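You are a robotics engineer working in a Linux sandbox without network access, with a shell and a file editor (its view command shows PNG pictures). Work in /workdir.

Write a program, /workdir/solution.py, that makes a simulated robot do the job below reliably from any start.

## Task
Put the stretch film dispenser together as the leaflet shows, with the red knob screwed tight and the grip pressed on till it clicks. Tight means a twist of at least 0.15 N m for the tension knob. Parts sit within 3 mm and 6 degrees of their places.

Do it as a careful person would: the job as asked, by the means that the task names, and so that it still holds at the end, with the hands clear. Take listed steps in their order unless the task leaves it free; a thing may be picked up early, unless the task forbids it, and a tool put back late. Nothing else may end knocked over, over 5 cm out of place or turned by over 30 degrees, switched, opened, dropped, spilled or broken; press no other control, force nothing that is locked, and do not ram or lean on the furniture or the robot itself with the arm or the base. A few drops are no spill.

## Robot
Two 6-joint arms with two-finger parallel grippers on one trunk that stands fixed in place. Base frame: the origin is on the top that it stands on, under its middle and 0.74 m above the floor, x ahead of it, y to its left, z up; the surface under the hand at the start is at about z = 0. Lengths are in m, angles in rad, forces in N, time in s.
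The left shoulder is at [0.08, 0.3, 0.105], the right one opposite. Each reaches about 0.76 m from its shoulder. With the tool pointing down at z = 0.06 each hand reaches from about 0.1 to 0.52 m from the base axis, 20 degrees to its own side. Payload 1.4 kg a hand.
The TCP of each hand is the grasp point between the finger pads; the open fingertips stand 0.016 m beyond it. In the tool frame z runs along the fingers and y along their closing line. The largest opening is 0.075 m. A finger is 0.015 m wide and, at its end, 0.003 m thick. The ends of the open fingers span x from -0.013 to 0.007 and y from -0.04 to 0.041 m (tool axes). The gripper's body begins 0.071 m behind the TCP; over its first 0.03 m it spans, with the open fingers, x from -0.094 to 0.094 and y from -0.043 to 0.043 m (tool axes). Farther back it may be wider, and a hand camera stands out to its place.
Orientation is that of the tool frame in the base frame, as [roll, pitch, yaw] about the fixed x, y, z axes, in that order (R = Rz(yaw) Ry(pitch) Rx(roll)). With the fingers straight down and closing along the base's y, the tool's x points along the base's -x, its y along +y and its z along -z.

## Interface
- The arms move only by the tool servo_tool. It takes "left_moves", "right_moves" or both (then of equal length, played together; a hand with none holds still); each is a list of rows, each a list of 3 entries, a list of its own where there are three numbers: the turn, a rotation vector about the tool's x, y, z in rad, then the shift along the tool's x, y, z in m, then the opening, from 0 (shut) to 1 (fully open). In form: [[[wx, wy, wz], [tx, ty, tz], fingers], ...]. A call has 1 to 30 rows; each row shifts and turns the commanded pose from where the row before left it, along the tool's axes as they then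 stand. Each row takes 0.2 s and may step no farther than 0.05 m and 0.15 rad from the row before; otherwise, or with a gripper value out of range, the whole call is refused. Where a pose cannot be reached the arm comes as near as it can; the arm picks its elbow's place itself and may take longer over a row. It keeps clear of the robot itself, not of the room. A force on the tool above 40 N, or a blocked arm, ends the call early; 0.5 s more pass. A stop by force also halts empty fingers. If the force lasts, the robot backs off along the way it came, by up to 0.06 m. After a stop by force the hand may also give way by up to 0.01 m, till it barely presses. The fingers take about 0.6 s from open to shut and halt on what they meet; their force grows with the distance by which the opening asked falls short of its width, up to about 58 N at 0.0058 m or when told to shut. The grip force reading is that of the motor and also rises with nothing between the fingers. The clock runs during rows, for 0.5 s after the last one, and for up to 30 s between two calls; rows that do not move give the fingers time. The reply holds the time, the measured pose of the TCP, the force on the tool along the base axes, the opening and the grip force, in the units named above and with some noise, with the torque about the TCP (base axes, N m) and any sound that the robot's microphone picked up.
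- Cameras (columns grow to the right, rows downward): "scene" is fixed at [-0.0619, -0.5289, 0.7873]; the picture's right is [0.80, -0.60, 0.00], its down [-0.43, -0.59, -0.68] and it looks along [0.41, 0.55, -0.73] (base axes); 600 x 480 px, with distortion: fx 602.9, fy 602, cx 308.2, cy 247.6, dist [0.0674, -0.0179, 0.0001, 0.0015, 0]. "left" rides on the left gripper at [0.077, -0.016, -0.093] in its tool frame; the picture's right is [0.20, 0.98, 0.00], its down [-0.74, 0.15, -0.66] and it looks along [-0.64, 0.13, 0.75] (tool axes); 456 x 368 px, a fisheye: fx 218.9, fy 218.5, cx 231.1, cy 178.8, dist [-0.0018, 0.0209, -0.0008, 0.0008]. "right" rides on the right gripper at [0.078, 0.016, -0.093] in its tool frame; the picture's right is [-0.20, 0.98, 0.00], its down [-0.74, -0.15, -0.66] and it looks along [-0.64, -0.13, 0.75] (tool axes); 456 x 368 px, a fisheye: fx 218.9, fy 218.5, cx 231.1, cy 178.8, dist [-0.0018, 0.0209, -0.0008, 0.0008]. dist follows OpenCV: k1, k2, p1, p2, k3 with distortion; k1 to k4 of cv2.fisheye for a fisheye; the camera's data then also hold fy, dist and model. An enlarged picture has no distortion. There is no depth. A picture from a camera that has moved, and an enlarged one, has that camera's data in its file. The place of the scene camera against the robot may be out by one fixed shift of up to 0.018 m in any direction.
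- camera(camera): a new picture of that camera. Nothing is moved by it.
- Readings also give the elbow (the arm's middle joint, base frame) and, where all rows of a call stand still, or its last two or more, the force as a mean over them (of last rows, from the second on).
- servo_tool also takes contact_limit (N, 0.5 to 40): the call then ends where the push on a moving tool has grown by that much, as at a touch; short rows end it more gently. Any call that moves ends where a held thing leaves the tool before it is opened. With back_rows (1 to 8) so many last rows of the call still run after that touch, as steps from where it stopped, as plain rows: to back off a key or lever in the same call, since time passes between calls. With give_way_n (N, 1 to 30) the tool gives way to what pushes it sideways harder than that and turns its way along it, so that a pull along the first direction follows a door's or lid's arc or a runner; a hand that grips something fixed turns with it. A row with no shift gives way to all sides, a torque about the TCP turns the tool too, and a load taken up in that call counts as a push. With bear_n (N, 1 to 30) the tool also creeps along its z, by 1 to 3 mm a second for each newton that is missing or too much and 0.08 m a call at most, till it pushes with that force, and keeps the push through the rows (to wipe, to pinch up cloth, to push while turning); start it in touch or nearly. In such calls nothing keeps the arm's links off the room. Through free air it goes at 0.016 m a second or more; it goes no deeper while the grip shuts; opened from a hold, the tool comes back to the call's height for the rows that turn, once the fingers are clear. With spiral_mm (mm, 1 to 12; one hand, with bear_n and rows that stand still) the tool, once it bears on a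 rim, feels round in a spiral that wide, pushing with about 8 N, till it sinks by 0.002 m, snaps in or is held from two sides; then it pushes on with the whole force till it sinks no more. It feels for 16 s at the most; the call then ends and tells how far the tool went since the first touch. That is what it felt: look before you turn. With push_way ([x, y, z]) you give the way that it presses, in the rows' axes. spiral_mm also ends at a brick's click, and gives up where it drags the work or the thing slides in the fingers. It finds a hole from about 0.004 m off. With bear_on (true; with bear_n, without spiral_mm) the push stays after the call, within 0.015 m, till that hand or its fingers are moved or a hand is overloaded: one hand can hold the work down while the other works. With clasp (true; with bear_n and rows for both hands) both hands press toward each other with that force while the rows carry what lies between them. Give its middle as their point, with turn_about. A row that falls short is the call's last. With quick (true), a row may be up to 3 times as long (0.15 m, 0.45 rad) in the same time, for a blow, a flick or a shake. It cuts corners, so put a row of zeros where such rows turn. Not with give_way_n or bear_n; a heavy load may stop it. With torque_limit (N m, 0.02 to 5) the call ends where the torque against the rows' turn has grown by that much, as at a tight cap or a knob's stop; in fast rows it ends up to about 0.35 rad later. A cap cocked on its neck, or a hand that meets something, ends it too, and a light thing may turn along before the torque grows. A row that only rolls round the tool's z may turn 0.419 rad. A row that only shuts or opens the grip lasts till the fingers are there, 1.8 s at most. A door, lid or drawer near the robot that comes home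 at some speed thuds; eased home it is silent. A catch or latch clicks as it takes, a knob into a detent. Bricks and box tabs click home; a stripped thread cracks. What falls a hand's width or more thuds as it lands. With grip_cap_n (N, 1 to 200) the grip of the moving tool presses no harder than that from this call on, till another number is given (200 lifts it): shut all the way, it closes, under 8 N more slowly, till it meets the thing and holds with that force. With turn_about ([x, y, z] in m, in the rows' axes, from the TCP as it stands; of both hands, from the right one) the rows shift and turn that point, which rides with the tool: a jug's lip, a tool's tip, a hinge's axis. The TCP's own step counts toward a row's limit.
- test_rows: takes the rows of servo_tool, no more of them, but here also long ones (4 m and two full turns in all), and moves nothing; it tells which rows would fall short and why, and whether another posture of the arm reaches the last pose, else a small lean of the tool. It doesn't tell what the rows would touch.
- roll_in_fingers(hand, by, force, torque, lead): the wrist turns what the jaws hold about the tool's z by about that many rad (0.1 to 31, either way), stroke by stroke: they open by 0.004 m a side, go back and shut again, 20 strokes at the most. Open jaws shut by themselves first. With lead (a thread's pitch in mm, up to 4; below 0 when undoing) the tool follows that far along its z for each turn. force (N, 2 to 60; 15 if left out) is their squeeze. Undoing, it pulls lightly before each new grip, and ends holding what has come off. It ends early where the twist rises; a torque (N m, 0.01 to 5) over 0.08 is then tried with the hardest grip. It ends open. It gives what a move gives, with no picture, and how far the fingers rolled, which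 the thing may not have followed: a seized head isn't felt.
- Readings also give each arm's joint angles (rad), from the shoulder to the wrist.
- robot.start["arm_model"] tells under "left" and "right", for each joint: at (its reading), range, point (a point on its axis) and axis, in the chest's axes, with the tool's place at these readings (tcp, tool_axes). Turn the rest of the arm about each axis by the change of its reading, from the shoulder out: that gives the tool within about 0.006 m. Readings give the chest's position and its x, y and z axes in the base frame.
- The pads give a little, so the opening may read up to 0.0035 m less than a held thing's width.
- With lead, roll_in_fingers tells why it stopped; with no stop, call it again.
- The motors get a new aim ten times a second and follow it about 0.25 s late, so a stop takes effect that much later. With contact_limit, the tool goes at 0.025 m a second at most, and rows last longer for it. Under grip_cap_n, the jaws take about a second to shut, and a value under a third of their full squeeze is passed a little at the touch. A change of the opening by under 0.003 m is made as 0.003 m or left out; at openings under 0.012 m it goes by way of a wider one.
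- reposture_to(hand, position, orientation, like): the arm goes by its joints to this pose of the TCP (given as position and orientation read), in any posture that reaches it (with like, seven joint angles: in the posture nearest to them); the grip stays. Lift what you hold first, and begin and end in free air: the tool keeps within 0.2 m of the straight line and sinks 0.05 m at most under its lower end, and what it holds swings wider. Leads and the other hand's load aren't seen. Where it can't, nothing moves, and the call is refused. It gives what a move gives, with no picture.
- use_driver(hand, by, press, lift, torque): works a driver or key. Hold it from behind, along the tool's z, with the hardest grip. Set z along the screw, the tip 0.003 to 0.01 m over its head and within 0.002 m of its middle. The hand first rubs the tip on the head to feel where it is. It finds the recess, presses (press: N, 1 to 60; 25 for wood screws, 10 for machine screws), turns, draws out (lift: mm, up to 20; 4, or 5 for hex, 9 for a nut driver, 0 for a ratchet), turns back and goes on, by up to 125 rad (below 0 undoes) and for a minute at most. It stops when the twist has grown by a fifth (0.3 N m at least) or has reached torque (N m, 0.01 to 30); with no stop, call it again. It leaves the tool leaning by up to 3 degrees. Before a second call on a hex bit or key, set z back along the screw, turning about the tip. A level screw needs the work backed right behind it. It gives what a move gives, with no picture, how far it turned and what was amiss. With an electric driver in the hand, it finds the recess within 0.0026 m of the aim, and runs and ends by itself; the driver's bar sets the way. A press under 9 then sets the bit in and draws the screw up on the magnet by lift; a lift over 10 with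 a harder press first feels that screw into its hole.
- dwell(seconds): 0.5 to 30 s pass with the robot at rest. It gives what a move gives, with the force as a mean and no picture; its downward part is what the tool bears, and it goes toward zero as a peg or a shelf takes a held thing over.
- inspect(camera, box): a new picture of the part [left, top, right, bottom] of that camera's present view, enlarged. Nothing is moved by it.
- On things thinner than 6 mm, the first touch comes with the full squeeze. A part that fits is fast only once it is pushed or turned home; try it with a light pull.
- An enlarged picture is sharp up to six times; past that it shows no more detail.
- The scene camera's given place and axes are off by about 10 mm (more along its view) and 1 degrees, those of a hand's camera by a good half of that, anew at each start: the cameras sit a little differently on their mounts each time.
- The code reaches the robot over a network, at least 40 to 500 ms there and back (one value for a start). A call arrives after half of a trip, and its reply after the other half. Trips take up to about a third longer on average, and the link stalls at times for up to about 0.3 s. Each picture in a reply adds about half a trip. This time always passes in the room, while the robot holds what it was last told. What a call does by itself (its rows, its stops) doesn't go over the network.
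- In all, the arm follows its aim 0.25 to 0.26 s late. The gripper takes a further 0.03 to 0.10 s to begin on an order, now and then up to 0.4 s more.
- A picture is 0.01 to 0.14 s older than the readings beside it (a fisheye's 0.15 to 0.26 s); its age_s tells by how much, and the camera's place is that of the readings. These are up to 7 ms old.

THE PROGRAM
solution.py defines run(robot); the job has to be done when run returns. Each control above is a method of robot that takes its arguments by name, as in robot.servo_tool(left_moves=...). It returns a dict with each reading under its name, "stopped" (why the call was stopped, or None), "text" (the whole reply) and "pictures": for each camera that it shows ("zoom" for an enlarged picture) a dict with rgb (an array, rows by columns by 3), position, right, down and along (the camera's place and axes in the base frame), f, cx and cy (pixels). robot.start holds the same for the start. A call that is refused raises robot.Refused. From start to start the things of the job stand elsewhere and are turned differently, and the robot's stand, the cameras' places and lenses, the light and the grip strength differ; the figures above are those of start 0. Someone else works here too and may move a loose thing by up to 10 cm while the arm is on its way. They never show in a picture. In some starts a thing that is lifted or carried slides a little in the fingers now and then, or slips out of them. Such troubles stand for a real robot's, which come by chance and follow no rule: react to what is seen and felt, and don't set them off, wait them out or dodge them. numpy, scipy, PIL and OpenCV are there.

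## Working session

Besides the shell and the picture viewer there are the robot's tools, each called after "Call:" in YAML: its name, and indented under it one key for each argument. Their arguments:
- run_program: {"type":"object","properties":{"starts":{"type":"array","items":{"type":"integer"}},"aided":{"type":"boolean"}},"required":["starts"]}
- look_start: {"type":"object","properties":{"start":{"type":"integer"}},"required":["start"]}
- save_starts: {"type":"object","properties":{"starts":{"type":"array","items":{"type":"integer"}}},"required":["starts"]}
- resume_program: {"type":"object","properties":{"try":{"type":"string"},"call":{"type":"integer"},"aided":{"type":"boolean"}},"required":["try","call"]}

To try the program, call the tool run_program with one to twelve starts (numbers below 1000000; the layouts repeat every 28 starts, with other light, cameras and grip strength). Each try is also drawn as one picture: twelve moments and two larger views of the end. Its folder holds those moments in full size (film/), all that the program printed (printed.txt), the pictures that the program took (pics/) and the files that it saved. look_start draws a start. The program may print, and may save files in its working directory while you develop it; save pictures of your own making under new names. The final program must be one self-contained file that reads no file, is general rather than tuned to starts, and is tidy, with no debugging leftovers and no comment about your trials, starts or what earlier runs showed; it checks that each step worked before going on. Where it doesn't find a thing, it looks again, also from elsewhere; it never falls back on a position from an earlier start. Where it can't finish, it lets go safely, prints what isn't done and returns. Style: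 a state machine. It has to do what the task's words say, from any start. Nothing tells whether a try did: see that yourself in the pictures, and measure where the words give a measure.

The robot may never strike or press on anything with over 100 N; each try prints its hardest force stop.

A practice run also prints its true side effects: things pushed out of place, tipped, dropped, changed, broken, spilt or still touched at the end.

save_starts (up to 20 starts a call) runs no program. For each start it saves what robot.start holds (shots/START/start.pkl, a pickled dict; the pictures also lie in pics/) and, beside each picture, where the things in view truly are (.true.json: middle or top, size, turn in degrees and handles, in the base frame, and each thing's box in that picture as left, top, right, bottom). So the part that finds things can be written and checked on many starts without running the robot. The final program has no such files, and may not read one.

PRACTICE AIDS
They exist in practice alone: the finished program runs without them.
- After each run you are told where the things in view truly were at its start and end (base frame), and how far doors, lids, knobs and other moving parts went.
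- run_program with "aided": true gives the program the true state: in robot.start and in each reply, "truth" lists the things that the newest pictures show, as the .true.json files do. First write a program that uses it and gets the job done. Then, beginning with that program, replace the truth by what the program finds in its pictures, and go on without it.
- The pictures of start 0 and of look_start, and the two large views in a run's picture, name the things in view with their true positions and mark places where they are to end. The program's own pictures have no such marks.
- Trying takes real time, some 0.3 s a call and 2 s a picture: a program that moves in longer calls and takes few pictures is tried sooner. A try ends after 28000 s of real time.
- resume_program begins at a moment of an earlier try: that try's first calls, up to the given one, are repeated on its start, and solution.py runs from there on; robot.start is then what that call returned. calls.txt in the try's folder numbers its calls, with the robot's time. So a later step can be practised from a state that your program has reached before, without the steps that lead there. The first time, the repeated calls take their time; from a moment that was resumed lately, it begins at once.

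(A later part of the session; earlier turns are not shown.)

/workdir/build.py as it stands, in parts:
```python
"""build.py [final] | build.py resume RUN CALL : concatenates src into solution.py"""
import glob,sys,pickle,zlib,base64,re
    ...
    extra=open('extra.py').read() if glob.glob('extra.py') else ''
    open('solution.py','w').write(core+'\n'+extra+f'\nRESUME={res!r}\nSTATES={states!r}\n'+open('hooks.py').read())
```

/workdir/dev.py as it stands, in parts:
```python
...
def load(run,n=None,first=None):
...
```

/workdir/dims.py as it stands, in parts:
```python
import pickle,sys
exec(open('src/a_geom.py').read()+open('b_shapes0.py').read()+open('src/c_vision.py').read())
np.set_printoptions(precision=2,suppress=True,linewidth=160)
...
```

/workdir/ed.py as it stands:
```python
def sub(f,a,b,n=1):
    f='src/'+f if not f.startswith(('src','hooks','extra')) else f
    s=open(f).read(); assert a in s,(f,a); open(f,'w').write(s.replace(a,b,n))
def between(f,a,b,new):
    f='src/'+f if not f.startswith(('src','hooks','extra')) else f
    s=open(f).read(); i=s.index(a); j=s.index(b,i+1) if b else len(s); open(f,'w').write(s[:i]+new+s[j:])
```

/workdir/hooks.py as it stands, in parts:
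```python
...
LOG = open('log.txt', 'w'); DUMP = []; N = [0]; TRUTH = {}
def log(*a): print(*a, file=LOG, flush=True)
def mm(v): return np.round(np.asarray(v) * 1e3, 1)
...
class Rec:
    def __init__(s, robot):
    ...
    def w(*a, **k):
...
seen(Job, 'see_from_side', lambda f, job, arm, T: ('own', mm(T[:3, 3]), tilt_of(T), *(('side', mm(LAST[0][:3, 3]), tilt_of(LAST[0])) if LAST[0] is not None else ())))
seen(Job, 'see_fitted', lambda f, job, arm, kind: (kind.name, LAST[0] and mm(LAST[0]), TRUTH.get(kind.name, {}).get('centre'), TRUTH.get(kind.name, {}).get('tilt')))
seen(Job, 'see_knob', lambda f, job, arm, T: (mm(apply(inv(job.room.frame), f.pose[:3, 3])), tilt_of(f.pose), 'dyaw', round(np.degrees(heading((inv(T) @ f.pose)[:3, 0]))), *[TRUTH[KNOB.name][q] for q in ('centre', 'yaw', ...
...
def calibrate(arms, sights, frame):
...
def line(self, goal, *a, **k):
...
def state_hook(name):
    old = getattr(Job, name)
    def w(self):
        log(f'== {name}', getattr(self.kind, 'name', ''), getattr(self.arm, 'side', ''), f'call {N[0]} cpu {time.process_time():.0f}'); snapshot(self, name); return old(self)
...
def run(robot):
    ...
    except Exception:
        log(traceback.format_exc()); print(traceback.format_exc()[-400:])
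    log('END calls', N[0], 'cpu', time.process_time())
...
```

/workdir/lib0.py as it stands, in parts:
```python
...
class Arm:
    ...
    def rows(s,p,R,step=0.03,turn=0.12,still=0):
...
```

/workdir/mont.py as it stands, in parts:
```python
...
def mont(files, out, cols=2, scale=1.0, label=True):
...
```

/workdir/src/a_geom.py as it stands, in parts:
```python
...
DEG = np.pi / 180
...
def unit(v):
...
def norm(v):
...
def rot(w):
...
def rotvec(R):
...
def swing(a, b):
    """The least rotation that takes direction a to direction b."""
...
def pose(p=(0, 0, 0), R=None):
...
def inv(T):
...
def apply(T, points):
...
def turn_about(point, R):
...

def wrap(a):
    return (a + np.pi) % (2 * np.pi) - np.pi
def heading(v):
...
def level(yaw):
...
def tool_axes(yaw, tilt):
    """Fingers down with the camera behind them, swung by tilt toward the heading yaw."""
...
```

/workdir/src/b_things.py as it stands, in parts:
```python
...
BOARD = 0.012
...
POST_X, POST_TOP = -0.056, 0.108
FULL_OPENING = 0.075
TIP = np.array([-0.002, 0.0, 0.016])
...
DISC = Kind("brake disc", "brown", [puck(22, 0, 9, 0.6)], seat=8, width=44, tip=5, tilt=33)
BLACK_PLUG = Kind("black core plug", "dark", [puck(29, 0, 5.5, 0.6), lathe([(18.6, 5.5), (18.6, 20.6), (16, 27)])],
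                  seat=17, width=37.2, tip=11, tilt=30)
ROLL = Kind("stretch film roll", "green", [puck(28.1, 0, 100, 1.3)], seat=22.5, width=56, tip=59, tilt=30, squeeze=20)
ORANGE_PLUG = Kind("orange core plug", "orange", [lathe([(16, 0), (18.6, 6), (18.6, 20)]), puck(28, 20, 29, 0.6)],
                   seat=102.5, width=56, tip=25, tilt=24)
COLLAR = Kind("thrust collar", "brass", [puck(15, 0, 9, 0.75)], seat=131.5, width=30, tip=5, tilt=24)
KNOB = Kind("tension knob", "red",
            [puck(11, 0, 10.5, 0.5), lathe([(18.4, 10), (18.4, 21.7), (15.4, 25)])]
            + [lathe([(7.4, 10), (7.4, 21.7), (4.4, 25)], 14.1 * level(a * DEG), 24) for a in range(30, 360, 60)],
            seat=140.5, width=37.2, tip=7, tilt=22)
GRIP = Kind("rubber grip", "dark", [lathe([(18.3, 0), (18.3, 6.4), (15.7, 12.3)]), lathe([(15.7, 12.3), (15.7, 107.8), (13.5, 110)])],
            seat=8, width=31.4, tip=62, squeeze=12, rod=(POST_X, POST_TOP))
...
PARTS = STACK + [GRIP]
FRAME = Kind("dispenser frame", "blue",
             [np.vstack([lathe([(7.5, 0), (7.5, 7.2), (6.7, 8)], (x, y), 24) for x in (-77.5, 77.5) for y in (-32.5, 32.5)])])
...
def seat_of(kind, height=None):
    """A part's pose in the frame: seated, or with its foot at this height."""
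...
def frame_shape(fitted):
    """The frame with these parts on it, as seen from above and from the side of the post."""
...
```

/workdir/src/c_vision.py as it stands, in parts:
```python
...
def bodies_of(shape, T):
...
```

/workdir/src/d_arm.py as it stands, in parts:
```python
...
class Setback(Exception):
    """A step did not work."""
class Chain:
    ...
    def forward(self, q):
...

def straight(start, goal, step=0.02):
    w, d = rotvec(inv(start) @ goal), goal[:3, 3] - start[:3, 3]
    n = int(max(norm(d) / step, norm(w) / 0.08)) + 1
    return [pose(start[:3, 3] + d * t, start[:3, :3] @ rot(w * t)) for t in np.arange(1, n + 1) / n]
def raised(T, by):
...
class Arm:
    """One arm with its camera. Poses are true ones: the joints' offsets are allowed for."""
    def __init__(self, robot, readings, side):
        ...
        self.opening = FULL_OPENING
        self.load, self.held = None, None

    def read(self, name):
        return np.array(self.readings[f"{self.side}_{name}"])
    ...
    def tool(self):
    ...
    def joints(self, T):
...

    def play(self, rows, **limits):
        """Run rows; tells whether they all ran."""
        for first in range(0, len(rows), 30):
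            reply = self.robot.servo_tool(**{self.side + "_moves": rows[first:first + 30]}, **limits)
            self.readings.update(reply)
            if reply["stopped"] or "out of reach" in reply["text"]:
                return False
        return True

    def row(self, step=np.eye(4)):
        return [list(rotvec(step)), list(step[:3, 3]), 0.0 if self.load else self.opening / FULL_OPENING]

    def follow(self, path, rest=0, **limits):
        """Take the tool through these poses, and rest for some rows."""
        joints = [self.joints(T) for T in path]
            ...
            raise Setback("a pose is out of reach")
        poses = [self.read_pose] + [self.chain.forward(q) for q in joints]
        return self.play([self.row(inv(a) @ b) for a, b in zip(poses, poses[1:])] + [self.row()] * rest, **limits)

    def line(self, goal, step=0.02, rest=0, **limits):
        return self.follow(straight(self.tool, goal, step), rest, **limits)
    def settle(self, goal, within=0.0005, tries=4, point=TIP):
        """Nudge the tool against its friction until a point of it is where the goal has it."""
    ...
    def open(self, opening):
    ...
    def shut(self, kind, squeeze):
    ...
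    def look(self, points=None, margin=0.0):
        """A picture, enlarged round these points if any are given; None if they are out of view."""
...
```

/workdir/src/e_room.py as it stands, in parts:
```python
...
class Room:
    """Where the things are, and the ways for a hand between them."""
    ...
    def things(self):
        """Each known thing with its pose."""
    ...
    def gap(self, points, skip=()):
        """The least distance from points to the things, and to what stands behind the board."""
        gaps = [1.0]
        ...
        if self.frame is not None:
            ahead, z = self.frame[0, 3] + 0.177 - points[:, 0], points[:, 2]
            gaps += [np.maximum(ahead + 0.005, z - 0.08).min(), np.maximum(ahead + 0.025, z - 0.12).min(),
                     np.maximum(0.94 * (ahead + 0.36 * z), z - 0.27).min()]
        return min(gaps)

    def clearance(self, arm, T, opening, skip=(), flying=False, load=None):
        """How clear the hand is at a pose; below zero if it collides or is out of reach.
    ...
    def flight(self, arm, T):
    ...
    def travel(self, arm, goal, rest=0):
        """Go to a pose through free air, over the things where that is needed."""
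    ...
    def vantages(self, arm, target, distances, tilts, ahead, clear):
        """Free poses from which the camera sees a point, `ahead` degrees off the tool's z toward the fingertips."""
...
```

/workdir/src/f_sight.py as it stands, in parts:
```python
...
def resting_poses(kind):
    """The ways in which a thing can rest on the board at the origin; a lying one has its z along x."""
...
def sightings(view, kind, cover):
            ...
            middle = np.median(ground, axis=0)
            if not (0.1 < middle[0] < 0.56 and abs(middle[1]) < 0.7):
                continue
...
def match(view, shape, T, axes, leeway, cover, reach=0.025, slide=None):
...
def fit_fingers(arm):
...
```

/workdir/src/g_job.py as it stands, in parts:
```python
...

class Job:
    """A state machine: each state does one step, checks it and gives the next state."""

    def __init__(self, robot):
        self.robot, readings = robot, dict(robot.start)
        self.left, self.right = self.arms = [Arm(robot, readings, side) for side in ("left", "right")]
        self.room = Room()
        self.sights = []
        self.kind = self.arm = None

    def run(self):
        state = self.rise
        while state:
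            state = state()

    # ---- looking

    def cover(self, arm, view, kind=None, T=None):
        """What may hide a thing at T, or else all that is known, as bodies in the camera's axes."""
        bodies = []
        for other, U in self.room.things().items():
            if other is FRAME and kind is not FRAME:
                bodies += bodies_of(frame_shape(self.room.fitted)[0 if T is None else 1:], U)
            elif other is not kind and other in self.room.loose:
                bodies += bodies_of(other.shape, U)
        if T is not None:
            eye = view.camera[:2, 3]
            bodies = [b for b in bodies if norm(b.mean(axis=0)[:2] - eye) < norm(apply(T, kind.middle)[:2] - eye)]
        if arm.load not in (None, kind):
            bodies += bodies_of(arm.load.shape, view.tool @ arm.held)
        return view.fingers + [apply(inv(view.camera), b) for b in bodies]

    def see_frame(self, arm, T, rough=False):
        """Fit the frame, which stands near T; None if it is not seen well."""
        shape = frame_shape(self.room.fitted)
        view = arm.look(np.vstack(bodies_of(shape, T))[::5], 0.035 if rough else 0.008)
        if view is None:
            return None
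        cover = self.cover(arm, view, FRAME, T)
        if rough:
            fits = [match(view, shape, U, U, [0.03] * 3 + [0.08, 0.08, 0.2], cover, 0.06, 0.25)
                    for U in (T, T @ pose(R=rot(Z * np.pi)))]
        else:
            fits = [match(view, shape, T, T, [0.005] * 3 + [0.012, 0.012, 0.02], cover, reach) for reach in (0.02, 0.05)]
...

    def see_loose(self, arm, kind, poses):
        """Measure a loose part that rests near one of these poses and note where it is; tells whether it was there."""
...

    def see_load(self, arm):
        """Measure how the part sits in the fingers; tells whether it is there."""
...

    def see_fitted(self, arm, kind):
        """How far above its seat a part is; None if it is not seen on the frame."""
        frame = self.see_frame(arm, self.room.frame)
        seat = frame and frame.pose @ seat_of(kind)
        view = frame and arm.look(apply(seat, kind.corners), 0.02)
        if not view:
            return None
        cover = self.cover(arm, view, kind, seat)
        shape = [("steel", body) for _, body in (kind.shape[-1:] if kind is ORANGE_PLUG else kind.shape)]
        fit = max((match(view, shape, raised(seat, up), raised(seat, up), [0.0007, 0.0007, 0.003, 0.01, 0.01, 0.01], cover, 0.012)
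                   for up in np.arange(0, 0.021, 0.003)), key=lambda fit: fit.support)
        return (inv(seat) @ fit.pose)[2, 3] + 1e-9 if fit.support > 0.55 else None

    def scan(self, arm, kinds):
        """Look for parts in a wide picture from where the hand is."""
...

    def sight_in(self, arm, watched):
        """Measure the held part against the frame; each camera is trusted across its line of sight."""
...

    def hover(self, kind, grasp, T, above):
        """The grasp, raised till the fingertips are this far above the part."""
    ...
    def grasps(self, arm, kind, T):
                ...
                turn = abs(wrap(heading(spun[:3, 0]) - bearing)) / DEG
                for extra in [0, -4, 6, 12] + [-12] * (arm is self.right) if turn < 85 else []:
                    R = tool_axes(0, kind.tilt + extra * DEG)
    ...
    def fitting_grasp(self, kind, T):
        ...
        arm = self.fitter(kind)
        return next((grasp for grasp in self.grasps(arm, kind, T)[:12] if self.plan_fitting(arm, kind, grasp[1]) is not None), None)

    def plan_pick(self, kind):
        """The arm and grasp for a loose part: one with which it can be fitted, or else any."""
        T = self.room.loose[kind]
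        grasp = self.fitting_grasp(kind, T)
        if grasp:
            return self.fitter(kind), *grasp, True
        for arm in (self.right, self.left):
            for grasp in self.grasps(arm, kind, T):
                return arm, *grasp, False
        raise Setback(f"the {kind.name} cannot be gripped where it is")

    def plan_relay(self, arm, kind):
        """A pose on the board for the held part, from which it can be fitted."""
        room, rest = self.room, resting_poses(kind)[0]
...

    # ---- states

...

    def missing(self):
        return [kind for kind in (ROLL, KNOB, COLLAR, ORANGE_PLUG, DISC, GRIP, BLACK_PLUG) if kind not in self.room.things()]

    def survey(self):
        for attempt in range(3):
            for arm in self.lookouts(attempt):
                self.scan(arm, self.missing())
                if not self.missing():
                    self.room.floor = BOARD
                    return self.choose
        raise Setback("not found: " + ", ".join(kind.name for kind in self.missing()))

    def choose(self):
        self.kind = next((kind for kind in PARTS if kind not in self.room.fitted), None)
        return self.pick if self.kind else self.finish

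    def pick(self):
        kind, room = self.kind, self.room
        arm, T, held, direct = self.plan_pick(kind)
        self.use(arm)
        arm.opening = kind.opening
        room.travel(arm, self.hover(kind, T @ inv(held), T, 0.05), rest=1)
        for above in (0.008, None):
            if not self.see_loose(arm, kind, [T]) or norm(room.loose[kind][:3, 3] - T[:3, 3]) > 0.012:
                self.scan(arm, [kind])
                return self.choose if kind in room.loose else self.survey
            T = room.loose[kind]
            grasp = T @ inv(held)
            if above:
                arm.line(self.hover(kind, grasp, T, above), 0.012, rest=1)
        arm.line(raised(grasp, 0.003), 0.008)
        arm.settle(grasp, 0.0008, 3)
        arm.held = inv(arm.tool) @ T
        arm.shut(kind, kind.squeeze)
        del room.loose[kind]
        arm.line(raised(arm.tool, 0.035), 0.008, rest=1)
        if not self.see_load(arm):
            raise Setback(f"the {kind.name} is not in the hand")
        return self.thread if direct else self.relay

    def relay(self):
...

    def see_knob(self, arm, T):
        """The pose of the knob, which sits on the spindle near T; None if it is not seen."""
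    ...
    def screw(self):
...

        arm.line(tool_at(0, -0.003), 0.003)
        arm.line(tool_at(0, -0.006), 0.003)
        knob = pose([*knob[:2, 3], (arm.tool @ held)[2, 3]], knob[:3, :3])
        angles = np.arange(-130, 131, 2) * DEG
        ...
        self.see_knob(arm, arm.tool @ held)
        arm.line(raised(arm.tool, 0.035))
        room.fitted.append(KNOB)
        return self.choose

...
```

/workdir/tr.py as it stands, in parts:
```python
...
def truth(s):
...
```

View /workdir/v/a.png

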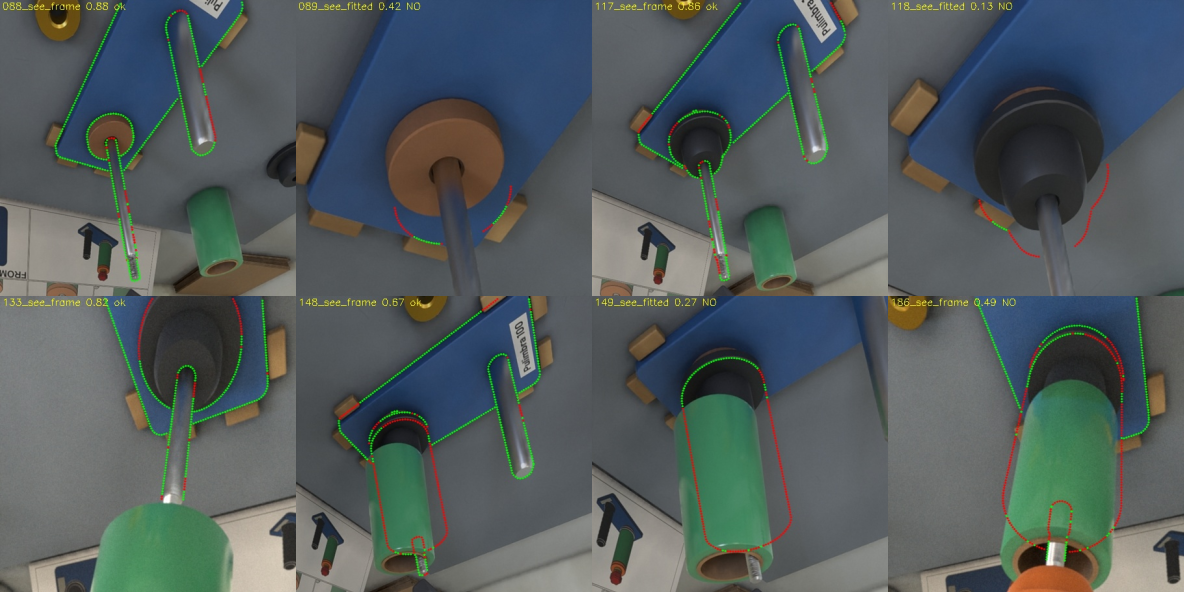

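```bash
cd /workdir && python3 - <<'E'
from ed import *
# ---- geometry / arm
sub('a_geom.py','def wrap(a):','''def levelled(T, point):
    """The pose set level, with this point of it kept in its place."""
    R = rot(Z * heading(T[:3, 0]))
    return pose(apply(T, point) - R @ point, R)


def wrap(a):''')
between('d_arm.py','    def play(self, rows','    def row(self','''    def play(self, rows, **limits):
        """Run rows; tells whether they all ran."""
        for first in range(0, len(rows), 30):
            reply = self.robot.servo_tool(**{self.side + "_moves": rows[first:first + 30]}, **limits)
            self.readings.update(reply)
            self.clicked |= "click" in reply["text"]
            if self.load and self.width < self.load.width - 0.012:
                kind, self.load = self.load, None
                raise Setback(f"the {kind.name} is not in the hand")
            if reply["stopped"] or "out of reach" in reply["text"]:
                return False
        return True

''')
sub('d_arm.py','        self.load, self.held = None, None\n','        self.load, self.held = None, None\n        self.clicked = False\n')
sub('d_arm.py','''        poses = [self.read_pose] + [self.chain.forward(q) for q in joints]
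''','''        poses = [self.read_pose]
        for q in joints:
            poses += straight(poses[-1], self.chain.forward(q), 0.045, 0.145)
''')
sub('d_arm.py','def straight(start, goal, step=0.02):','def straight(start, goal, step=0.02, turn=0.08):')
sub('d_arm.py','norm(w) / 0.08)) + 1','norm(w) / turn)) + 1')
sub('f_sight.py','0.1 < middle[0] < 0.56','0.0 < middle[0] < 0.58')

# ---- job
between('g_job.py','    def __init__(self, robot):','    def see_loose','''    def __init__(self, robot):
        self.robot, readings = robot, dict(robot.start)
        self.left, self.right = self.arms = [Arm(robot, readings, side) for side in ("left", "right")]
        self.room = Room()
        self.sights = []
        self.frame = self.kind = self.arm = self.spin = self.knob = None
        self.tight = self.pressed = False
        self.setbacks = 0

    def run(self):
        state = self.rise
        for _ in range(MOST_STEPS):
            try:
                state = state()
            except (Setback, self.robot.Refused) as trouble:
                print("Setback:", trouble)
                self.setbacks += 1
                state = self.recover if self.setbacks <= MOST_SETBACKS else None
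            if state is None:
                break
        self.finish()

    # ---- looking

    def cover(self, arm, view, kind=None, T=None):
        """What may hide a thing at T, or else all that is known, as bodies in the camera's axes."""
        bodies = []
        for other, U in self.room.things().items():
            if other is FRAME and kind is not FRAME:
                bodies += bodies_of(frame_shape(self.room.fitted)[0 if T is None else 1:], U)
            elif other is not kind and other in self.room.loose:
                bodies += bodies_of(other.shape, U)
        if T is not None:
            eye = view.camera[:2, 3]
            bodies = [b for b in bodies if norm(b.mean(axis=0)[:2] - eye) < norm(apply(T, kind.middle)[:2] - eye) - 0.01]
        for holder in self.arms:
            if holder.load not in (None, kind):
                bodies += bodies_of(holder.load.shape, holder.tool @ holder.held)
        return view.fingers + [apply(inv(view.camera), b) for b in bodies]

    def see_frame(self, arm, T, rough=False, behind=()):
        """Fit the frame, which stands near T, maybe behind some bodies; None if it is not seen well."""
        shape = frame_shape(self.room.fitted)
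        view = arm.look(np.vstack(bodies_of(shape, T))[::5], 0.035 if rough else 0.008)
        if view is None:
            return None
        cover = self.cover(arm, view, FRAME, T) + [apply(inv(view.camera), body) for body in behind]
        if rough:
            fits = [match(view, shape, U, U, [0.03] * 3 + [0.08, 0.08, 0.2], cover, 0.06, 0.25)
                    for U in (T, T @ pose(R=rot(Z * np.pi)))]
        else:
            fits = [match(view, shape, T, T, [0.005] * 3 + [0.012, 0.012, 0.02], cover, reach) for reach in (0.02, 0.05, 0.09)]
        best = max(fits, key=lambda fit: fit.support)
        best.sight = (self.arms.index(arm), view.joints, inv(view.camera) @ best.pose)
        return best if best.support > 0.6 and best.points > 80 else None

''')
sub('g_job.py','class Job:','MOST_STEPS, MOST_SETBACKS = 150, 14\n\n\nclass Job:')
between('g_job.py','    def see_fitted','    def scan','''    def see_fitted(self, arm, kind):
        """How far above its seat a part is; None if it is not seen near it."""
        frame = self.see_frame(arm, self.room.frame, behind=bodies_of(kind.shape, self.room.frame @ seat_of(kind)))
        seat = (frame.pose if frame else self.room.frame) @ seat_of(kind)
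        view = arm.look(apply(seat, kind.corners), 0.02)
        if view is None:
            return None
        cover, sideways = self.cover(arm, view, kind, seat), 0.0007 if frame else 0.004
        shape = [("steel", body) for _, body in (kind.shape[-1:] if kind is ORANGE_PLUG else kind.shape)]
        fit = max((match(view, shape, raised(seat, up), raised(seat, up), [sideways, sideways, 0.003, 0.01, 0.01, 0.01], cover, 0.012)
                   for up in np.arange(-0.003, 0.021, 0.003)), key=lambda fit: fit.support)
        return (inv(seat) @ fit.pose)[2, 3] if fit.support > 0.55 and fit.points > 40 else None

''')
between('g_job.py','    def sight_in','    def hover','''    def sight_in(self, arm, mouth):
        """Measure the held part against its rod at this height; each camera is trusted across its line of sight."""
        self.check_load(arm)
        fit = self.see_frame(arm, self.room.frame)
        if fit:
            self.room.frame = levelled(fit.pose, seat_of(arm.load, mouth)[:3, 3])
        to_frame = inv(self.room.frame)
        own = to_frame @ arm.tool @ arm.held
        side = self.see_from_side(arm, own)
        if side is not None:
            lines = [unit(own[:3, 3] - (to_frame @ a.tool @ a.mount)[:3, 3]) for a in (arm, self.other(arm))]
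            along = [np.outer(line, line) for line in lines]
            shift = [np.eye(3) - 0.97 * along[0] if fit else 0.03 * np.eye(3), np.eye(3) - 0.97 * along[1]]
            turn = [A + 0.1 * np.eye(3) for A in along]
            move = np.linalg.solve(sum(shift), shift[1] @ (side[:3, 3] - own[:3, 3]))
            lean = np.linalg.solve(sum(turn), turn[1] @ rotvec(swing(own[:3, 2], side[:3, 2])))
            arm.held = inv(to_frame @ arm.tool) @ pose(own[:3, 3] + move, rot(lean) @ own[:3, :3])

    def check_load(self, arm):
        if not self.see_load(arm):
            raise Setback(f"the {arm.load.name} does not sit well in the hand")

    def on_rod(self, height, aside=(0, 0, 0)):
        """The tool's pose that has the held part on its rod, with its foot at this height."""
        return self.room.frame @ pose(aside) @ seat_of(self.kind, height) @ self.spin @ inv(self.arm.held)

    def foot(self):
        """The height in the frame of the held part's foot."""
        return (inv(self.room.frame) @ self.arm.tool @ self.arm.held)[2, 3]

    def enter(self, mouth):
        """Ease the held part over the tip at this height; where it catches, lift it and aim anew."""
        arm = self.arm
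        for attempt in range(5):
            for _ in range(3):
                arm.line(self.on_rod(mouth + 0.015), 0.007, rest=1)
                self.sight_in(arm, mouth)
                off = inv(self.on_rod(self.foot()) @ arm.held) @ arm.tool @ arm.held
                if norm(off[:3, 3]) < 0.006 and norm(off[:2, 2]) < 4 * DEG:
                    break
            aside = 0.0015 * level(attempt * 2 * np.pi / 3) * (attempt > 1)
            for height in (0.011, 0.007, 0.003, -0.001, -0.005, -0.008):
                arm.line(self.on_rod(mouth + height, aside), 0.003)
            if self.foot() < mouth - 0.004:
                return
            arm.line(raised(arm.tool, 0.015), 0.005)
        raise Setback(f"the {self.kind.name} does not go onto its rod")

    def lower(self, end):
        """Lower the held part along its rod; tells whether it got to this height."""
        arm, start = self.arm, self.foot()
        for height in np.linspace(start, end, 2 + int((start - end) / 0.02))[1:]:
            arm.line(self.on_rod(height), 0.005)
            if self.foot() > height + 0.008:
                return False
        return True

''')
between('g_job.py','    def plan_pick','    def plan_relay','''    def plan_pick(self, kind):
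        """The part to pick, the arm and the grasp: this part so that it can be fitted, or anyhow, or else what is in its way."""
        room, T = self.room, self.room.loose[kind]
        grasp = self.fitting_grasp(kind, T)
        if grasp:
            return kind, self.fitter(kind), grasp
        for other in sorted(room.loose, key=lambda other: room.gap(apply(T, [kind.middle]), set(room.things()) - {other}))[:2]:
            for arm in (self.right, self.left):
                for grasp in self.grasps(arm, other, room.loose[other]):
                    return other, arm, grasp
        raise Setback(f"the {kind.name} cannot be gripped where it is")

''')
between('g_job.py','    # ---- states','    def see_knob','''    def missing(self):
        held = [arm.load for arm in self.arms]
        return [kind for kind in (ROLL, KNOB, COLLAR, ORANGE_PLUG, DISC, GRIP, BLACK_PLUG)
                if kind not in self.room.things() and kind not in held]

    def lift_clear(self, arm):
        """Raise the fingertips, or the held part, over the rod that they are at."""
        low = apply(arm.tool, [TIP] if arm.load is None else apply(arm.held, arm.load.corners))[:, 2].min()
        near = self.room.frame is not None and self.room.gap(arm.tool[None, :3, 3], self.room.loose) < 0.04
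        rise = max(0.03, BOARD + self.kind.rod_top + 0.02 - low) if near else 0.05
        arm.line(raised(arm.tool, rise), 0.012, rest=1)

    # ---- states

    def rise(self):
        for arm in self.arms:
            start = arm.tool
            for height, lean in ((0.17, 13), (0.24, 24)):
                arm.line(pose([start[0, 3], start[1, 3], height], tool_axes(0, lean * DEG)))
        for arm in self.arms:
            self.park(arm)
            if not fit_fingers(arm):
                raise Setback("fingers")
        return self.find_frame

    def find_frame(self):
        for attempt in range(3):
            for arm in self.lookouts(attempt):
                view = arm.look()
                for T, in sightings(view, FRAME, view.fingers):
                    fit = self.see_frame(arm, T, rough=True)
                    if fit:
                        self.sights = [fit.sight]
                        self.room.frame, _ = calibrate(self.arms, self.sights, fit.pose)
                        self.room.floor = BOARD + ROLL.height
                        return self.learn_arms
        raise Setback("the frame was not found")

    def learn_arms(self):
        """Look at the frame from many sides, to learn how the arms truly stand."""
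        room = self.room
        for k, arm in enumerate(self.arms):
            self.use(arm)
            poses = room.vantages(arm, apply(room.frame, Z * 0.05), (0.22, 0.27, 0.33), (10, 20, 30, 42), 17, 0.045)
            been = [joints for j, joints, _ in self.sights if j == k]
            while poses and sum(sight[0] == k for sight in self.sights) < 6:
                novelty = [min([norm(arm.joints(T) - q) for q in been], default=0) for T in poses]
                room.travel(arm, poses.pop(int(np.argmax(novelty))), rest=1)
                been.append(arm.joints(arm.tool))
                fit = self.see_frame(arm, room.frame, rough=True)
                if fit and fit.pose[:3, 0] @ room.frame[:3, 0] > 0.9:
                    self.sights.append(fit.sight)
                    room.frame, _ = calibrate(self.arms, self.sights, room.frame)
        self.frame = room.frame
        return self.survey

    def survey(self):
        """Look over the board till each part's place is known."""
        self.room.floor = BOARD + max(max(kind.height, 2 * kind.radius) for kind in self.missing())
        for attempt in range(3):
            for arm in self.lookouts(attempt):
                self.scan(arm, self.missing())
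                if not self.missing():
                    return self.choose
        raise Setback("not found: " + ", ".join(kind.name for kind in self.missing()))

    def choose(self):
        """Go on with what the leaflet shows next."""
        room = self.room
        room.frame, room.floor = self.frame, BOARD
        if KNOB in room.fitted and not self.tight:
            return self.screw
        if GRIP in room.fitted:
            return None if self.pressed else self.press
        self.kind = next(kind for kind in PARTS if kind not in room.fitted)
        return self.pick if self.kind in room.loose else self.survey

    def pick(self):
        room = self.room
        kind, arm, (T, held) = self.plan_pick(self.kind)
        self.use(arm)
        arm.opening = kind.opening
        room.travel(arm, self.hover(kind, T @ inv(held), T, 0.05), rest=1)
        for above in (0.008, None):
            if not self.see_loose(arm, kind, [T]):
                arm.line(self.hover(kind, arm.tool, T, 0.06), rest=1)
                self.scan(arm, [kind])
                return self.survey if self.missing() else self.choose
            if norm(room.loose[kind][:3, 3] - T[:3, 3]) > 0.015:
                return self.choose
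            T = room.loose[kind]
            grasp = T @ inv(held)
            if above:
                arm.line(self.hover(kind, grasp, T, above), 0.012, rest=1)
        arm.line(raised(grasp, 0.003), 0.008)
        arm.settle(grasp, 0.0008, 3)
        arm.held = inv(arm.tool) @ T
        del room.loose[kind]
        arm.shut(kind, kind.squeeze)
        arm.line(raised(arm.tool, 0.035), 0.008, rest=1)
        self.check_load(arm)
        return self.carry

    def carry(self):
        """Fit the held part if this hand can; else set it down where it can be taken better."""
        arm, kind = self.arm, self.arm.load
        self.spin = self.plan_fitting(arm, kind, arm.held) if kind is self.kind and arm is self.fitter(kind) else None
        return self.relay if self.spin is None else self.thread

    def relay(self):
        arm, kind, room = self.arm, self.arm.load, self.room
        self.use(arm)
        T = self.plan_relay(arm, kind)
        room.travel(arm, raised(T, 0.035) @ inv(arm.held), rest=1)
        self.check_load(arm)
        arm.line(raised(T, 0.008) @ inv(arm.held), 0.008)
        arm.line(raised(T, -0.003) @ inv(arm.held), 0.004)
        room.loose[kind] = T
        arm.open(kind.opening)
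        arm.line(self.hover(kind, arm.tool, T, 0.04), 0.012)
        return self.choose

    def thread(self):
        """Lower the part over its rod as far as the hand can follow it, and let it go."""
        arm, kind, room, top = self.arm, self.kind, self.room, self.kind.rod_top
        self.use(arm)
        room.travel(arm, self.on_rod(top + 0.03), rest=1)
        self.watch(arm, apply(room.frame, [kind.rod_x, 0, top + 0.015]))
        self.enter(top)
        if kind is KNOB:
            self.knob = arm.tool @ arm.held
            room.fitted.append(KNOB)
            return self.screw
        if kind is ROLL:
            self.lower(BLACK_PLUG.seat + BLACK_PLUG.height + 0.03)
            self.enter(BLACK_PLUG.seat + BLACK_PLUG.height)
        end = self.foot()
        while end > kind.seat and room.clearance(arm, self.on_rod(end - 0.001), kind.opening, room.fitted) > 0.007:
            end -= 0.001
        if not self.lower(end):
            raise Setback(f"the {kind.name} sticks on its rod")
        arm.open(kind.opening)
        if kind is GRIP:
            arm.line(pose(-0.06 * unit(arm.tool[:3, 2] * [1, 1, 0]) + Z * 0.02) @ arm.tool, 0.012, rest=1)
        else:
            self.lift_clear(arm)
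        return self.check_seat

    def check_seat(self):
        """See that the part has come to rest in its place."""
        kind, room = self.kind, self.room
        for arm in (self.other(self.arm), self.arm):
            up = self.see_fitted(arm, kind)
            if up is not None and up < (0.02 if kind is GRIP else 0.003):
                room.fitted.append(kind)
                return self.choose
        return self.survey

    def press(self):
        """Push the rubber grip down with the shut fingertips till it clicks."""
        room, arm = self.room, self.left
        self.use(arm)
        seat = room.frame @ seat_of(GRIP)
        for tilt in range(8, 40, 4):
            R = tool_axes(0, tilt * DEG)
            touch = pose(Z * GRIP.height - R @ TIP, R)
            spins = self.placings(arm, GRIP, inv(touch), [seat, raised(seat, 0.04)], [GRIP])
            if spins:
                break
        else:
            raise Setback("the top of the rubber grip cannot be reached")
        arm.opening = FULL_OPENING
        room.travel(arm, raised(seat, 0.04) @ spins[0] @ touch, rest=1)
        fit = self.see_frame(arm, room.frame)
        if fit:
            room.frame = levelled(fit.pose, [POST_X, 0, POST_TOP])
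        seat = room.frame @ seat_of(GRIP)
        arm.open(0)
        for up in (0.015, 0.008, 0.0):
            arm.line(raised(seat, up) @ spins[0] @ touch, 0.005)
        for step in range(16):
            arm.line(raised(arm.tool, -0.005), rest=2)
            if arm.clicked or arm.read("wrist_force")[2] > 33:
                break
        for step in range(10):
            arm.line(raised(arm.tool, 0.012), 0.006)
            if apply(arm.tool, TIP)[2] > apply(seat, Z * GRIP.height)[2] + 0.02:
                break
        arm.open(FULL_OPENING)
        self.see_fitted(arm, GRIP)
        self.pressed = True
        return self.choose

    def recover(self):
        """Get the working hand into free air and go on from what is known."""
        arm, room = self.arm, self.room
        if self.frame is None:
            return self.find_frame if room.frame is None else self.learn_arms
        if arm.load is KNOB and KNOB in room.fitted:
            arm.open(KNOB.opening)
        if room.flight(arm, arm.tool) < 0.015:
            self.lift_clear(arm)
        if arm.load and self.see_load(arm):
            return self.carry
        if arm.load:
            arm.open(FULL_OPENING)
        return self.survey if self.missing() else self.choose

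''')
sub('g_job.py','''        arm.line(raised(arm.tool, 0.035))
        room.fitted.append(KNOB)
''','''        arm.line(raised(arm.tool, 0.035))
        self.tight = True
''')
sub('g_job.py','''        arm.line(tool_at(0, -0.003), 0.003)
        arm.line(tool_at(0, -0.006), 0.003)
''','''        arm.line(tool_at(0, -0.003), 0.003)
''')
sub('g_job.py','if turn < 85 else []','if turn < 105 else []')
s=open('hooks.py').read()
s=s.replace("lambda f, job, arm, kind: (kind.name, LAST[0] and mm(LAST[0])","lambda f, job, arm, kind: (arm.side, kind.name, LAST[0] and mm(LAST[0])")
s=s.replace("def log(*a): print(*a, file=LOG, flush=True)","_print = print\ndef log(*a): _print(*a, file=LOG, flush=True)\ndef print(*a): log('!!', *a); _print(*a)")
s=s.replace("print(traceback.format_exc()[-400:])","_print(traceback.format_exc()[-200:])")
s=s.replace("    old = getattr(Job, name)\n    def w(self):","    old = getattr(Job, name)\n    def w(self):")
open('hooks.py','w').write(s)
s=open('build.py').read()
open('build.py','w').write(s)
E
cat > plan_test.py <<'E'
from dev import *
from tr import truth
import sys
def setup(s):
    class R: start=pickle.load(open(f'shots/{s}/start.pkl','rb'))
    job=Job(R); T=truth(s); room=job.room; room.floor=BOARD
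    fy=T[FRAME.name]['centre'][1]
    job.frame=room.frame=pose([.325,fy,BOARD])
    for k in PARTS:
        t=T.get(k.name)
        if t is None: print('unseen',k.name); continue
        rest=resting_poses(k)[0]; c=np.array(t['centre'])*[1,1,0]
        room.loose[k]=pose(c,rot(Z*(t['yaw']*DEG if k is not GRIP else s*1.1)))@rest
    return job
if __name__=='__main__':
  for s in map(int,sys.argv[1:]) if sys.argv[1:] else range(20):
    job=setup(s); room=job.room; out=[]; t0=time.time()
    try:
        for kind in PARTS:
            job.kind=kind
            for it in range(5):
                if kind not in room.loose: break
                k,arm,(T,held)=job.plan_pick(kind); del room.loose[k]; arm.held=held
                cl=room.clearance(arm,T@inv(held),k.opening)
                direct=k is kind and arm is job.fitter(k) and job.plan_fitting(arm,k,held) is not None
                out.append(f'{k.name.split()[0][:3]}{arm.side[0].upper()}{cl*1e3:.0f}'+('' if direct else '>'))
                if not direct: room.loose[k]=job.plan_relay(arm,k)
            room.fitted.append(kind)
    except Setback as e: out.append(str(e))
    print(s,round(room.frame[1,3],3),' '.join(out),f'{time.time()-t0:.0f}s')
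E
python3 plan_test.py
```

```text
0 0.115 braL16 blaL16 strL54 oraR16> oraL68 thrL6 tenR24> tenL25 rubR47 2s
1 0.115 braL16 blaL27 strL48 oraR20> oraL49 thrL14 tenR22> tenL25 the rubber grip cannot be gripped where it is 2s
2 0.115 braL21 blaL26 strL64 oraR33> oraL49 thrL15 tenR68> tenL25 rubR82 2s
3 0.115 braL7 blaL20 strL64 oraR11> oraL49 thrL12 tenL33 rubR44 1s
4 0.115 braL6 blaL40 strL38 oraR19> oraL47 thrL16 tenR28> tenL25 rubR82 2s
5 0.115 braL21 blaL33 strL42 oraR25> oraL48 thrL14 tenR10> tenL25 rubR82 2s
6 0.165 braL9 blaL21 strL34 oraR25> oraL49 thrL23 rubR18> rubR81> rubR81> rubR81> rubR81> rubR81 3s
7 0.065 braL22 blaL16 strL64 oraR18> oraL33 thrR17> thrL33 tenR11> tenL51 rubR45 2s
8 0.215 braL31 strL47> blaL47 strL58 oraL17 thrL16 tenR22> tenL42 rubR80 2s
9 0.115 braL16 blaL17 strL52 oraR30> oraL49 thrL16 tenR25> tenL25 rubR52 2s
10 0.115 braL14 blaL21 strL54 oraR30> oraL49 thrL18 tenR37> tenL25 rubR14 2s
11 0.065 braL33 blaL15 strL54 oraR20> oraL33 tenR46> rubR23> tenR18> rubR59> tenR36> tenL36 rubR75 4s
12 0.115 braL17 blaL34 strL40 oraL67 thrL20 tenR44> tenL25 rubR17> rubR82 2s
13 0.215 braL16 blaL24 strL34 oraL16 thrL60 tenR11> tenL42 rubR57 2s
14 0.115 braL21 blaL25 strL62 oraR24> oraL68 thrL3 tenR24> tenL25 rubR75 2s
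15 0.115 strL49> braL17 blaL53 strL59 oraR32> oraL52 thrL26 tenR30> tenL25 rubR12 3s
16 0.065 braL15 blaL18 strL64 oraR28> oraL33 tenR15> rubR82> tenR31> rubR55> tenR36> tenL36 rubR75 5s
17 0.115 braL6 blaL26 strL44 oraR18> oraL49 thrL13 tenL39 rubR40 2s
18 0.115 braL3 blaL20 strL54 oraR19> oraL49 thrR11> thrL49 tenL39 rubR21 3s
19 0.115 braL21 blaL21 strL54 oraL27 thrL20 tenL39 rubR25 1s
```

```bash
cd /workdir && python3 - <<'E'
from tr import truth
for s in (0,1,6,11,16):
    T=truth(s); print(s)
    for n,t in T.items():
        if s==0 or n in ('tension knob','rubber grip','thrust collar','orange core plug','dispenser frame'): print('   ',n,t['centre'],t['size'],t['yaw'],t['foot_top_z'])
for n in ('white clothes tub','leaflet','bundle of card pads','grey work board'):
    print(n,{(t[n]['centre'][0],round(t[n]['centre'][1]-t['dispenser frame']['centre'][1],3),t[n]['yaw'],tuple(t[n]['size'])) for t in map(truth,range(20)) if n in t})
print({n for s in range(20) for n in truth(s)})
E
```

```text
0
    brake disc [0.428, 0.012, 0.017] [0.044, 0.044, 0.009] 66.0 [0.012, 0.021]
    black core plug [0.325, 0.35, 0.026] [0.058, 0.058, 0.027] -90.0 [0.012, 0.039]
    stretch film roll [0.42, 0.303, 0.062] [0.056, 0.056, 0.1] 77.0 [0.012, 0.112]
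    orange core plug [0.46, -0.35, 0.027] [0.056, 0.056, 0.029] -67.0 [0.012, 0.041]
    thrust collar [0.298, 0.036, 0.017] [0.03, 0.03, 0.009] -39.0 [0.012, 0.021]
    tension knob [0.411, -0.182, 0.025] [0.043, 0.037, 0.025] -159.0 [0.012, 0.037]
    rubber grip [0.361, -0.325, 0.029] [0.036, 0.036, 0.11] -114.0 [0.01, 0.048]
    dispenser frame [0.325, 0.115, 0.09] [0.17, 0.08, 0.156] -180.0 [0.012, 0.168]Traceback (most recent call last):
  File "<stdin>", line 5, in <module>
KeyError: 'size'
```

```bash
cd /workdir && python3 - <<'E'
from tr import truth
for s in (1,6,11,16):
    T=truth(s); print(s,[(n.split()[-1],t['centre'][:2],t['yaw']) for n,t in T.items() if n in ('tension knob','rubber grip','thrust collar','orange core plug','dispenser frame')])
for n in ('white clothes tub','leaflet','bundle of card pads','grey work board'):
    print(n,{(t[n]['centre'][0],round(t[n]['centre'][1]-t['dispenser frame']['centre'][1],3),t[n]['yaw'],tuple(t[n]['size']),tuple(t[n]['foot_top_z'])) for t in map(truth,range(20)) if n in t})
print({n for s in range(20) for n in truth(s)})
E
python3 - <<'E'
import cv2,sys
sys.path.insert(0,'/workdir')
from mont import mont
import glob
mont([cv2.imread(glob.glob(f'/workdir/shots/{s}/pics/*scene.png')[0]) for s in (1,6,11,16)],'/workdir/v/a.png',2,0.9)
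E
```

```text
1 [('plug', [0.459, -0.227], 0.0), ('collar', [0.461, -0.022], -99.0), ('knob', [0.295, -0.28], 61.0), ('grip', [0.445, -0.493], -94.0), ('frame', [0.325, 0.115], -180.0)]
6 [('plug', [0.433, -0.319], 161.0), ('collar', [0.404, 0.01], 111.0), ('knob', [0.468, -0.15], -23.0), ('grip', [0.402, -0.161], 56.0), ('frame', [0.325, 0.165], -180.0)]
11 [('plug', [0.453, -0.273], -23.0), ('collar', [0.448, 0.075], 33.0), ('knob', [0.363, -0.245], 177.0), ('grip', [0.403, -0.367], -133.0), ('frame', [0.325, 0.065], -180.0)]
16 [('plug', [0.374, -0.414], -70.0), ('collar', [0.468, 0.086], -61.0), ('knob', [0.426, -0.227], 26.0), ('grip', [0.328, -0.303], 46.0), ('frame', [0.325, 0.065], -180.0)]
white clothes tub {(0.605, -0.477, -89.0, (0.29, 0.18, 0.075), (0.0, 0.075)), (0.601, -0.458, -90.0, (0.29, 0.18, 0.075), (0.0, 0.075)), (0.602, -0.461, -90.0, (0.29, 0.18, 0.075), (0.0, 0.075)), (0.606, -0.449, -90.0, (0.29, 0.18, 0.075), (0.0, 0.075)), (0.604, -0.442, -89.0, (0.29, 0.18, 0.075), (0.0, 0.075)), (0.604, -0.463, -90.0, (0.29, 0.18, 0.075), (0.0, 0.075)), (0.599, -0.455, -90.0, (0.29, 0.18, 0.075), (0.0, 0.075))}
leaflet {(0.599, -0.04, -90.0, (0.42, 0.193, 0.265), (0.0, 0.265)), (0.599, -0.035, -90.0, (0.42, 0.193, 0.265), (0.0, 0.265))}
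bundle of card pads {(0.606, 0.455, -87.0, (0.21, 0.16, 0.028), (0.0, 0.028))}
grey work board {(0.325, -0.065, -90.0, (0.86, 0.34, 0.017), (0.0, 0.017))}
{'stretch film roll', 'brake disc', 'orange core plug', 'thrust collar', 'white clothes tub', 'black core plug', 'leaflet', 'tension knob', 'dispenser frame', 'rubber grip', 'bundle of card pads', 'grey work board', 'orange t-shirt'}
```

View /workdir/v/a.png

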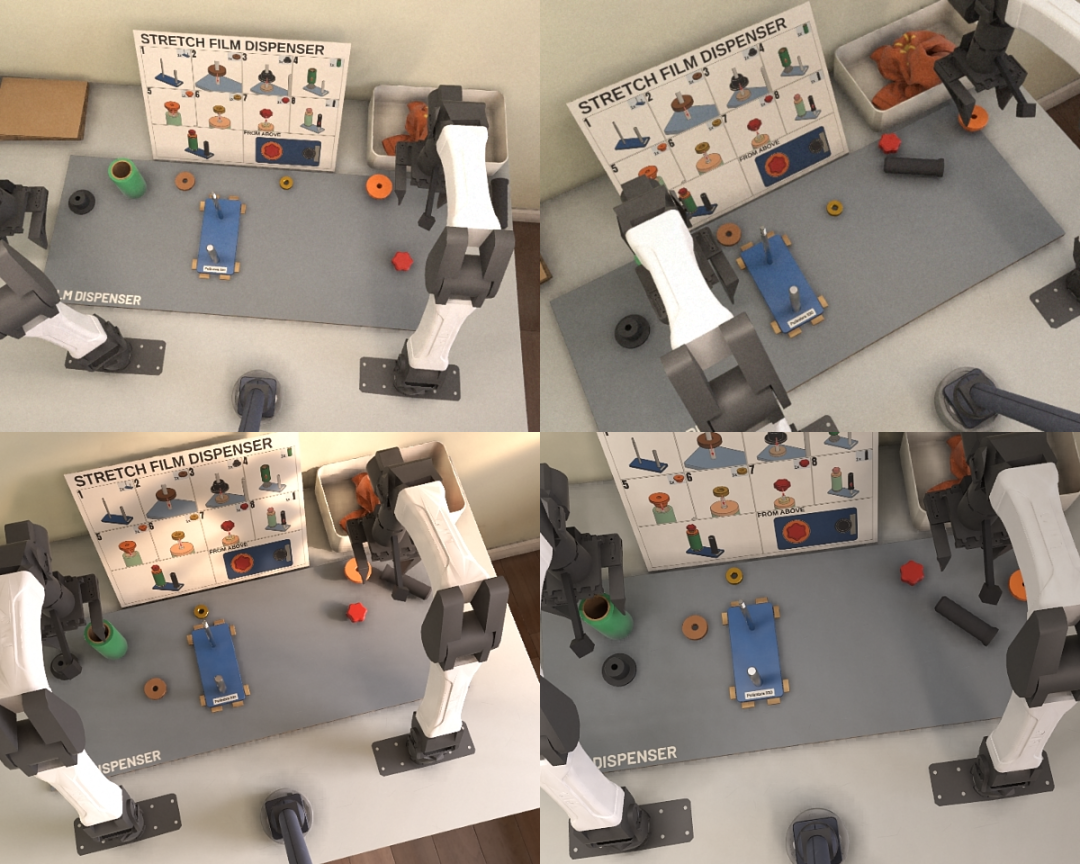

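```bash
cd /workdir && python3 - <<'E'
from tr import truth
print({tuple(t['orange t-shirt'].get('foot_top_z',())) for t in map(truth,range(20)) if 'orange t-shirt' in t})
from ed import *
between('e_room.py','            ahead, z = self.frame[0, 3]','        return min(gaps)','''            ahead, aside, z = self.frame[0, 3] + 0.177 - points[:, 0], points[:, 1] - self.frame[1, 3], points[:, 2]
            gaps += [np.max([ahead + 0.005, aside + 0.29, z - 0.08], axis=0).min(),
                     np.max([0.94 * (ahead + 0.36 * z), -0.26 - aside, z - 0.27], axis=0).min()]
''')
sub('e_room.py','and to what stands behind the board.','and to the tub and the leaflet behind the board.')
sub('g_job.py','''                for extra in [0, -4, 6, 12] + [-12] * (arm is self.right) if turn < 105 else []:
                    R = tool_axes(0, kind.tilt + extra * DEG)
                    options.append((spun, spun @ pose(Z * kind.tip - R @ TIP, R), turn / 25 + abs(extra) / 6))''','''                for tilt in np.r_[kind.tilt + np.array([0, -4, 6, 12]) * DEG, np.array([2, 12, 44]) * DEG] if turn < 105 else []:
                    R = tool_axes(0, tilt)
                    options.append((spun, spun @ pose(Z * kind.tip - R @ TIP, R), turn / 25 + abs(tilt - kind.tilt) / DEG / 5))''')
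sub('g_job.py','self.grasps(arm, kind, T)[:12]','self.grasps(arm, kind, T)[:20]')
sub('g_job.py','''            T = room.loose[kind]
            grasp = T @ inv(held)
            if above:
                arm.line(''','''            T = room.loose[kind]
            grasp = T @ inv(held)
            if above:
                self.see_neighbours(arm, kind)
                if room.clearance(arm, grasp, kind.opening, [kind]) < 0.001:
                    return self.choose
                arm.line(''')
sub('g_job.py','    def see_load(self, arm):','''    def see_neighbours(self, arm, kind):
        """Measure anew the loose parts that are near this one."""
        loose = self.room.loose
        near = [other for other in loose if other is not kind and norm(loose[other][:3, 3] - loose[kind][:3, 3]) < 0.16]
        view = near and arm.look()
        for other in near:
            fit = match_resting(view, other, [loose[other]], self.cover(arm, view, other, loose[other]))
            if fit:
                loose[other] = fit.pose

    def see_load(self, arm):''')
E
cat > plan_rand.py <<'E'
from plan_test import *
from multiprocessing import Pool
def one(seed):
    rng=np.random.default_rng(seed); s=seed%20; job=setup(s); room=job.room; out=[]; mover=PARTS[rng.integers(7)]; fy=room.frame[1,3]
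    if GRIP in room.loose: T=room.loose[GRIP]; room.loose[GRIP]=turn_about(apply(T,GRIP.middle),rot(Z*rng.uniform(0,7)))@T
    try:
        for kind in PARTS:
            job.kind=kind
            if kind is mover:
                for _ in range(100):
                    T=pose(level(rng.uniform(0,7))*rng.uniform(.04,.1))@room.loose[kind]; c=apply(T,kind.corners)
                    if c[:,0].max()<.495 and abs(c[:,1]-fy+.065).max()<.43 and room.gap(c,[kind])>.012: room.loose[kind]=T; break
            for it in range(6):
                if kind not in room.loose: break
                k,arm,(T,held)=job.plan_pick(kind); del room.loose[k]; arm.held=held
                cl=room.clearance(arm,T@inv(held),k.opening)
                direct=k is kind and arm is job.fitter(k) and job.plan_fitting(arm,k,held) is not None
                out.append(f'{k.name.split()[0][:3]}{arm.side[0].upper()}{cl*1e3:.0f}'+('' if direct else '>'))
                if not direct: room.loose[k]=job.plan_relay(arm,k)
            else: raise Setback('loop')
            room.fitted.append(kind)
    except Setback as e: return seed,mover.name,' '.join(out),str(e),(room.loose.get(kind,np.eye(4))[:3,3]-room.frame[:3,3])*1e3
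if __name__=='__main__':
    with Pool(8) as p: R=p.map(one,range(int(sys.argv[1])))
    for r in R:
        if r: print(*r)
    print(sum(map(bool,R)),'of',len(R))
E
nproc; export OMP_NUM_THREADS=1; python3 plan_test.py 1 6 11 14 16 18; python3 plan_rand.py 200
```

```text
{()}
2
1 0.115 braL20 blaL27 strL78 oraR20> oraL49 thrL19 tenL14 the rubber grip cannot be gripped where it is 2s
6 0.165 braL9 blaL21 strL60 oraR25> oraL49 thrL23 rubR18> tenL8 rubR81 3s
11 0.065 braL33 blaL15 strL88 oraR16> oraL33 tenR46> rubR23> tenR18> rubR59> tenR36> tenL36 rubR75 6s
14 0.115 braL21 blaL25 strL96 oraR25> oraL68 thrL3 tenR24> tenL25 rubR75 3s
16 0.065 braL15 blaL18 strL97 oraR28> oraL33 thrL11 tenR15> tenL51 rubR82 2s
18 0.115 braL4 blaL20 strL84 oraL20 thrR21> thrL49 tenL39 rubR21 3s
11 brake disc braL16 blaL15 strL88 oraR16> oraL33 tenR65> rubR25> tenR32> rubR27> tenR31> rubR55> loop [123.  10.   0.]
31 orange core plug braL33 blaL15 strL88 oraL6 tenR67> rubR17> tenR31> rubR55> tenR36> rubR59> loop [123.  10.   0.]
45 rubber grip braL21 blaL33 strL69 oraR25> oraL48 thrL14 tenR14> tenL25 the rubber grip cannot be gripped where it is [ -48.5 -433.    18.3]
51 stretch film roll braL33 blaL15 strL99 oraR16> oraL33 tenR32> rubR51> tenR31> rubR55> tenR36> rubR59> loop [123.  10.   0.]
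71 rubber grip braL33 blaL15 strL88 oraR16> oraL33 tenR68> rubR26> tenR32> rubR27> tenR31> rubR55> loop [123.  10.   0.]
91 tension knob braL33 blaL15 strL88 oraR16> oraL33 tenR49> rubR23> tenR18> rubR59> tenR36> rubR59> loop [123.  10.   0.]
111 orange core plug braL33 blaL15 strL88 oraR16> oraL33 tenR61> rubR23> tenR18> rubR59> tenR36> rubR59> loop [123.  10.   0.]
131 orange core plug braL33 blaL15 strL88 oraR16> oraL33 tenR62> rubR17> tenR32> rubR27> tenR31> rubR55> loop [123.  10.   0.]
151 tension knob braL33 blaL15 strL88 oraR16> oraL33 tenR33> rubR17> tenR32> rubR27> tenR31> rubR55> loop [123.  10.   0.]
171 tension knob braL33 blaL15 strL88 oraR16> oraL33 tenR31> rubR38> tenR31> rubR55> tenR36> rubR59> loop [123.  10.   0.]
191 brake disc braL17 blaL15 strL88 oraR16> oraL33 tenR31> rubR18> tenR31> rubR55> tenR36> rubR59> loop [123.  10.   0.]
11 of 200
```

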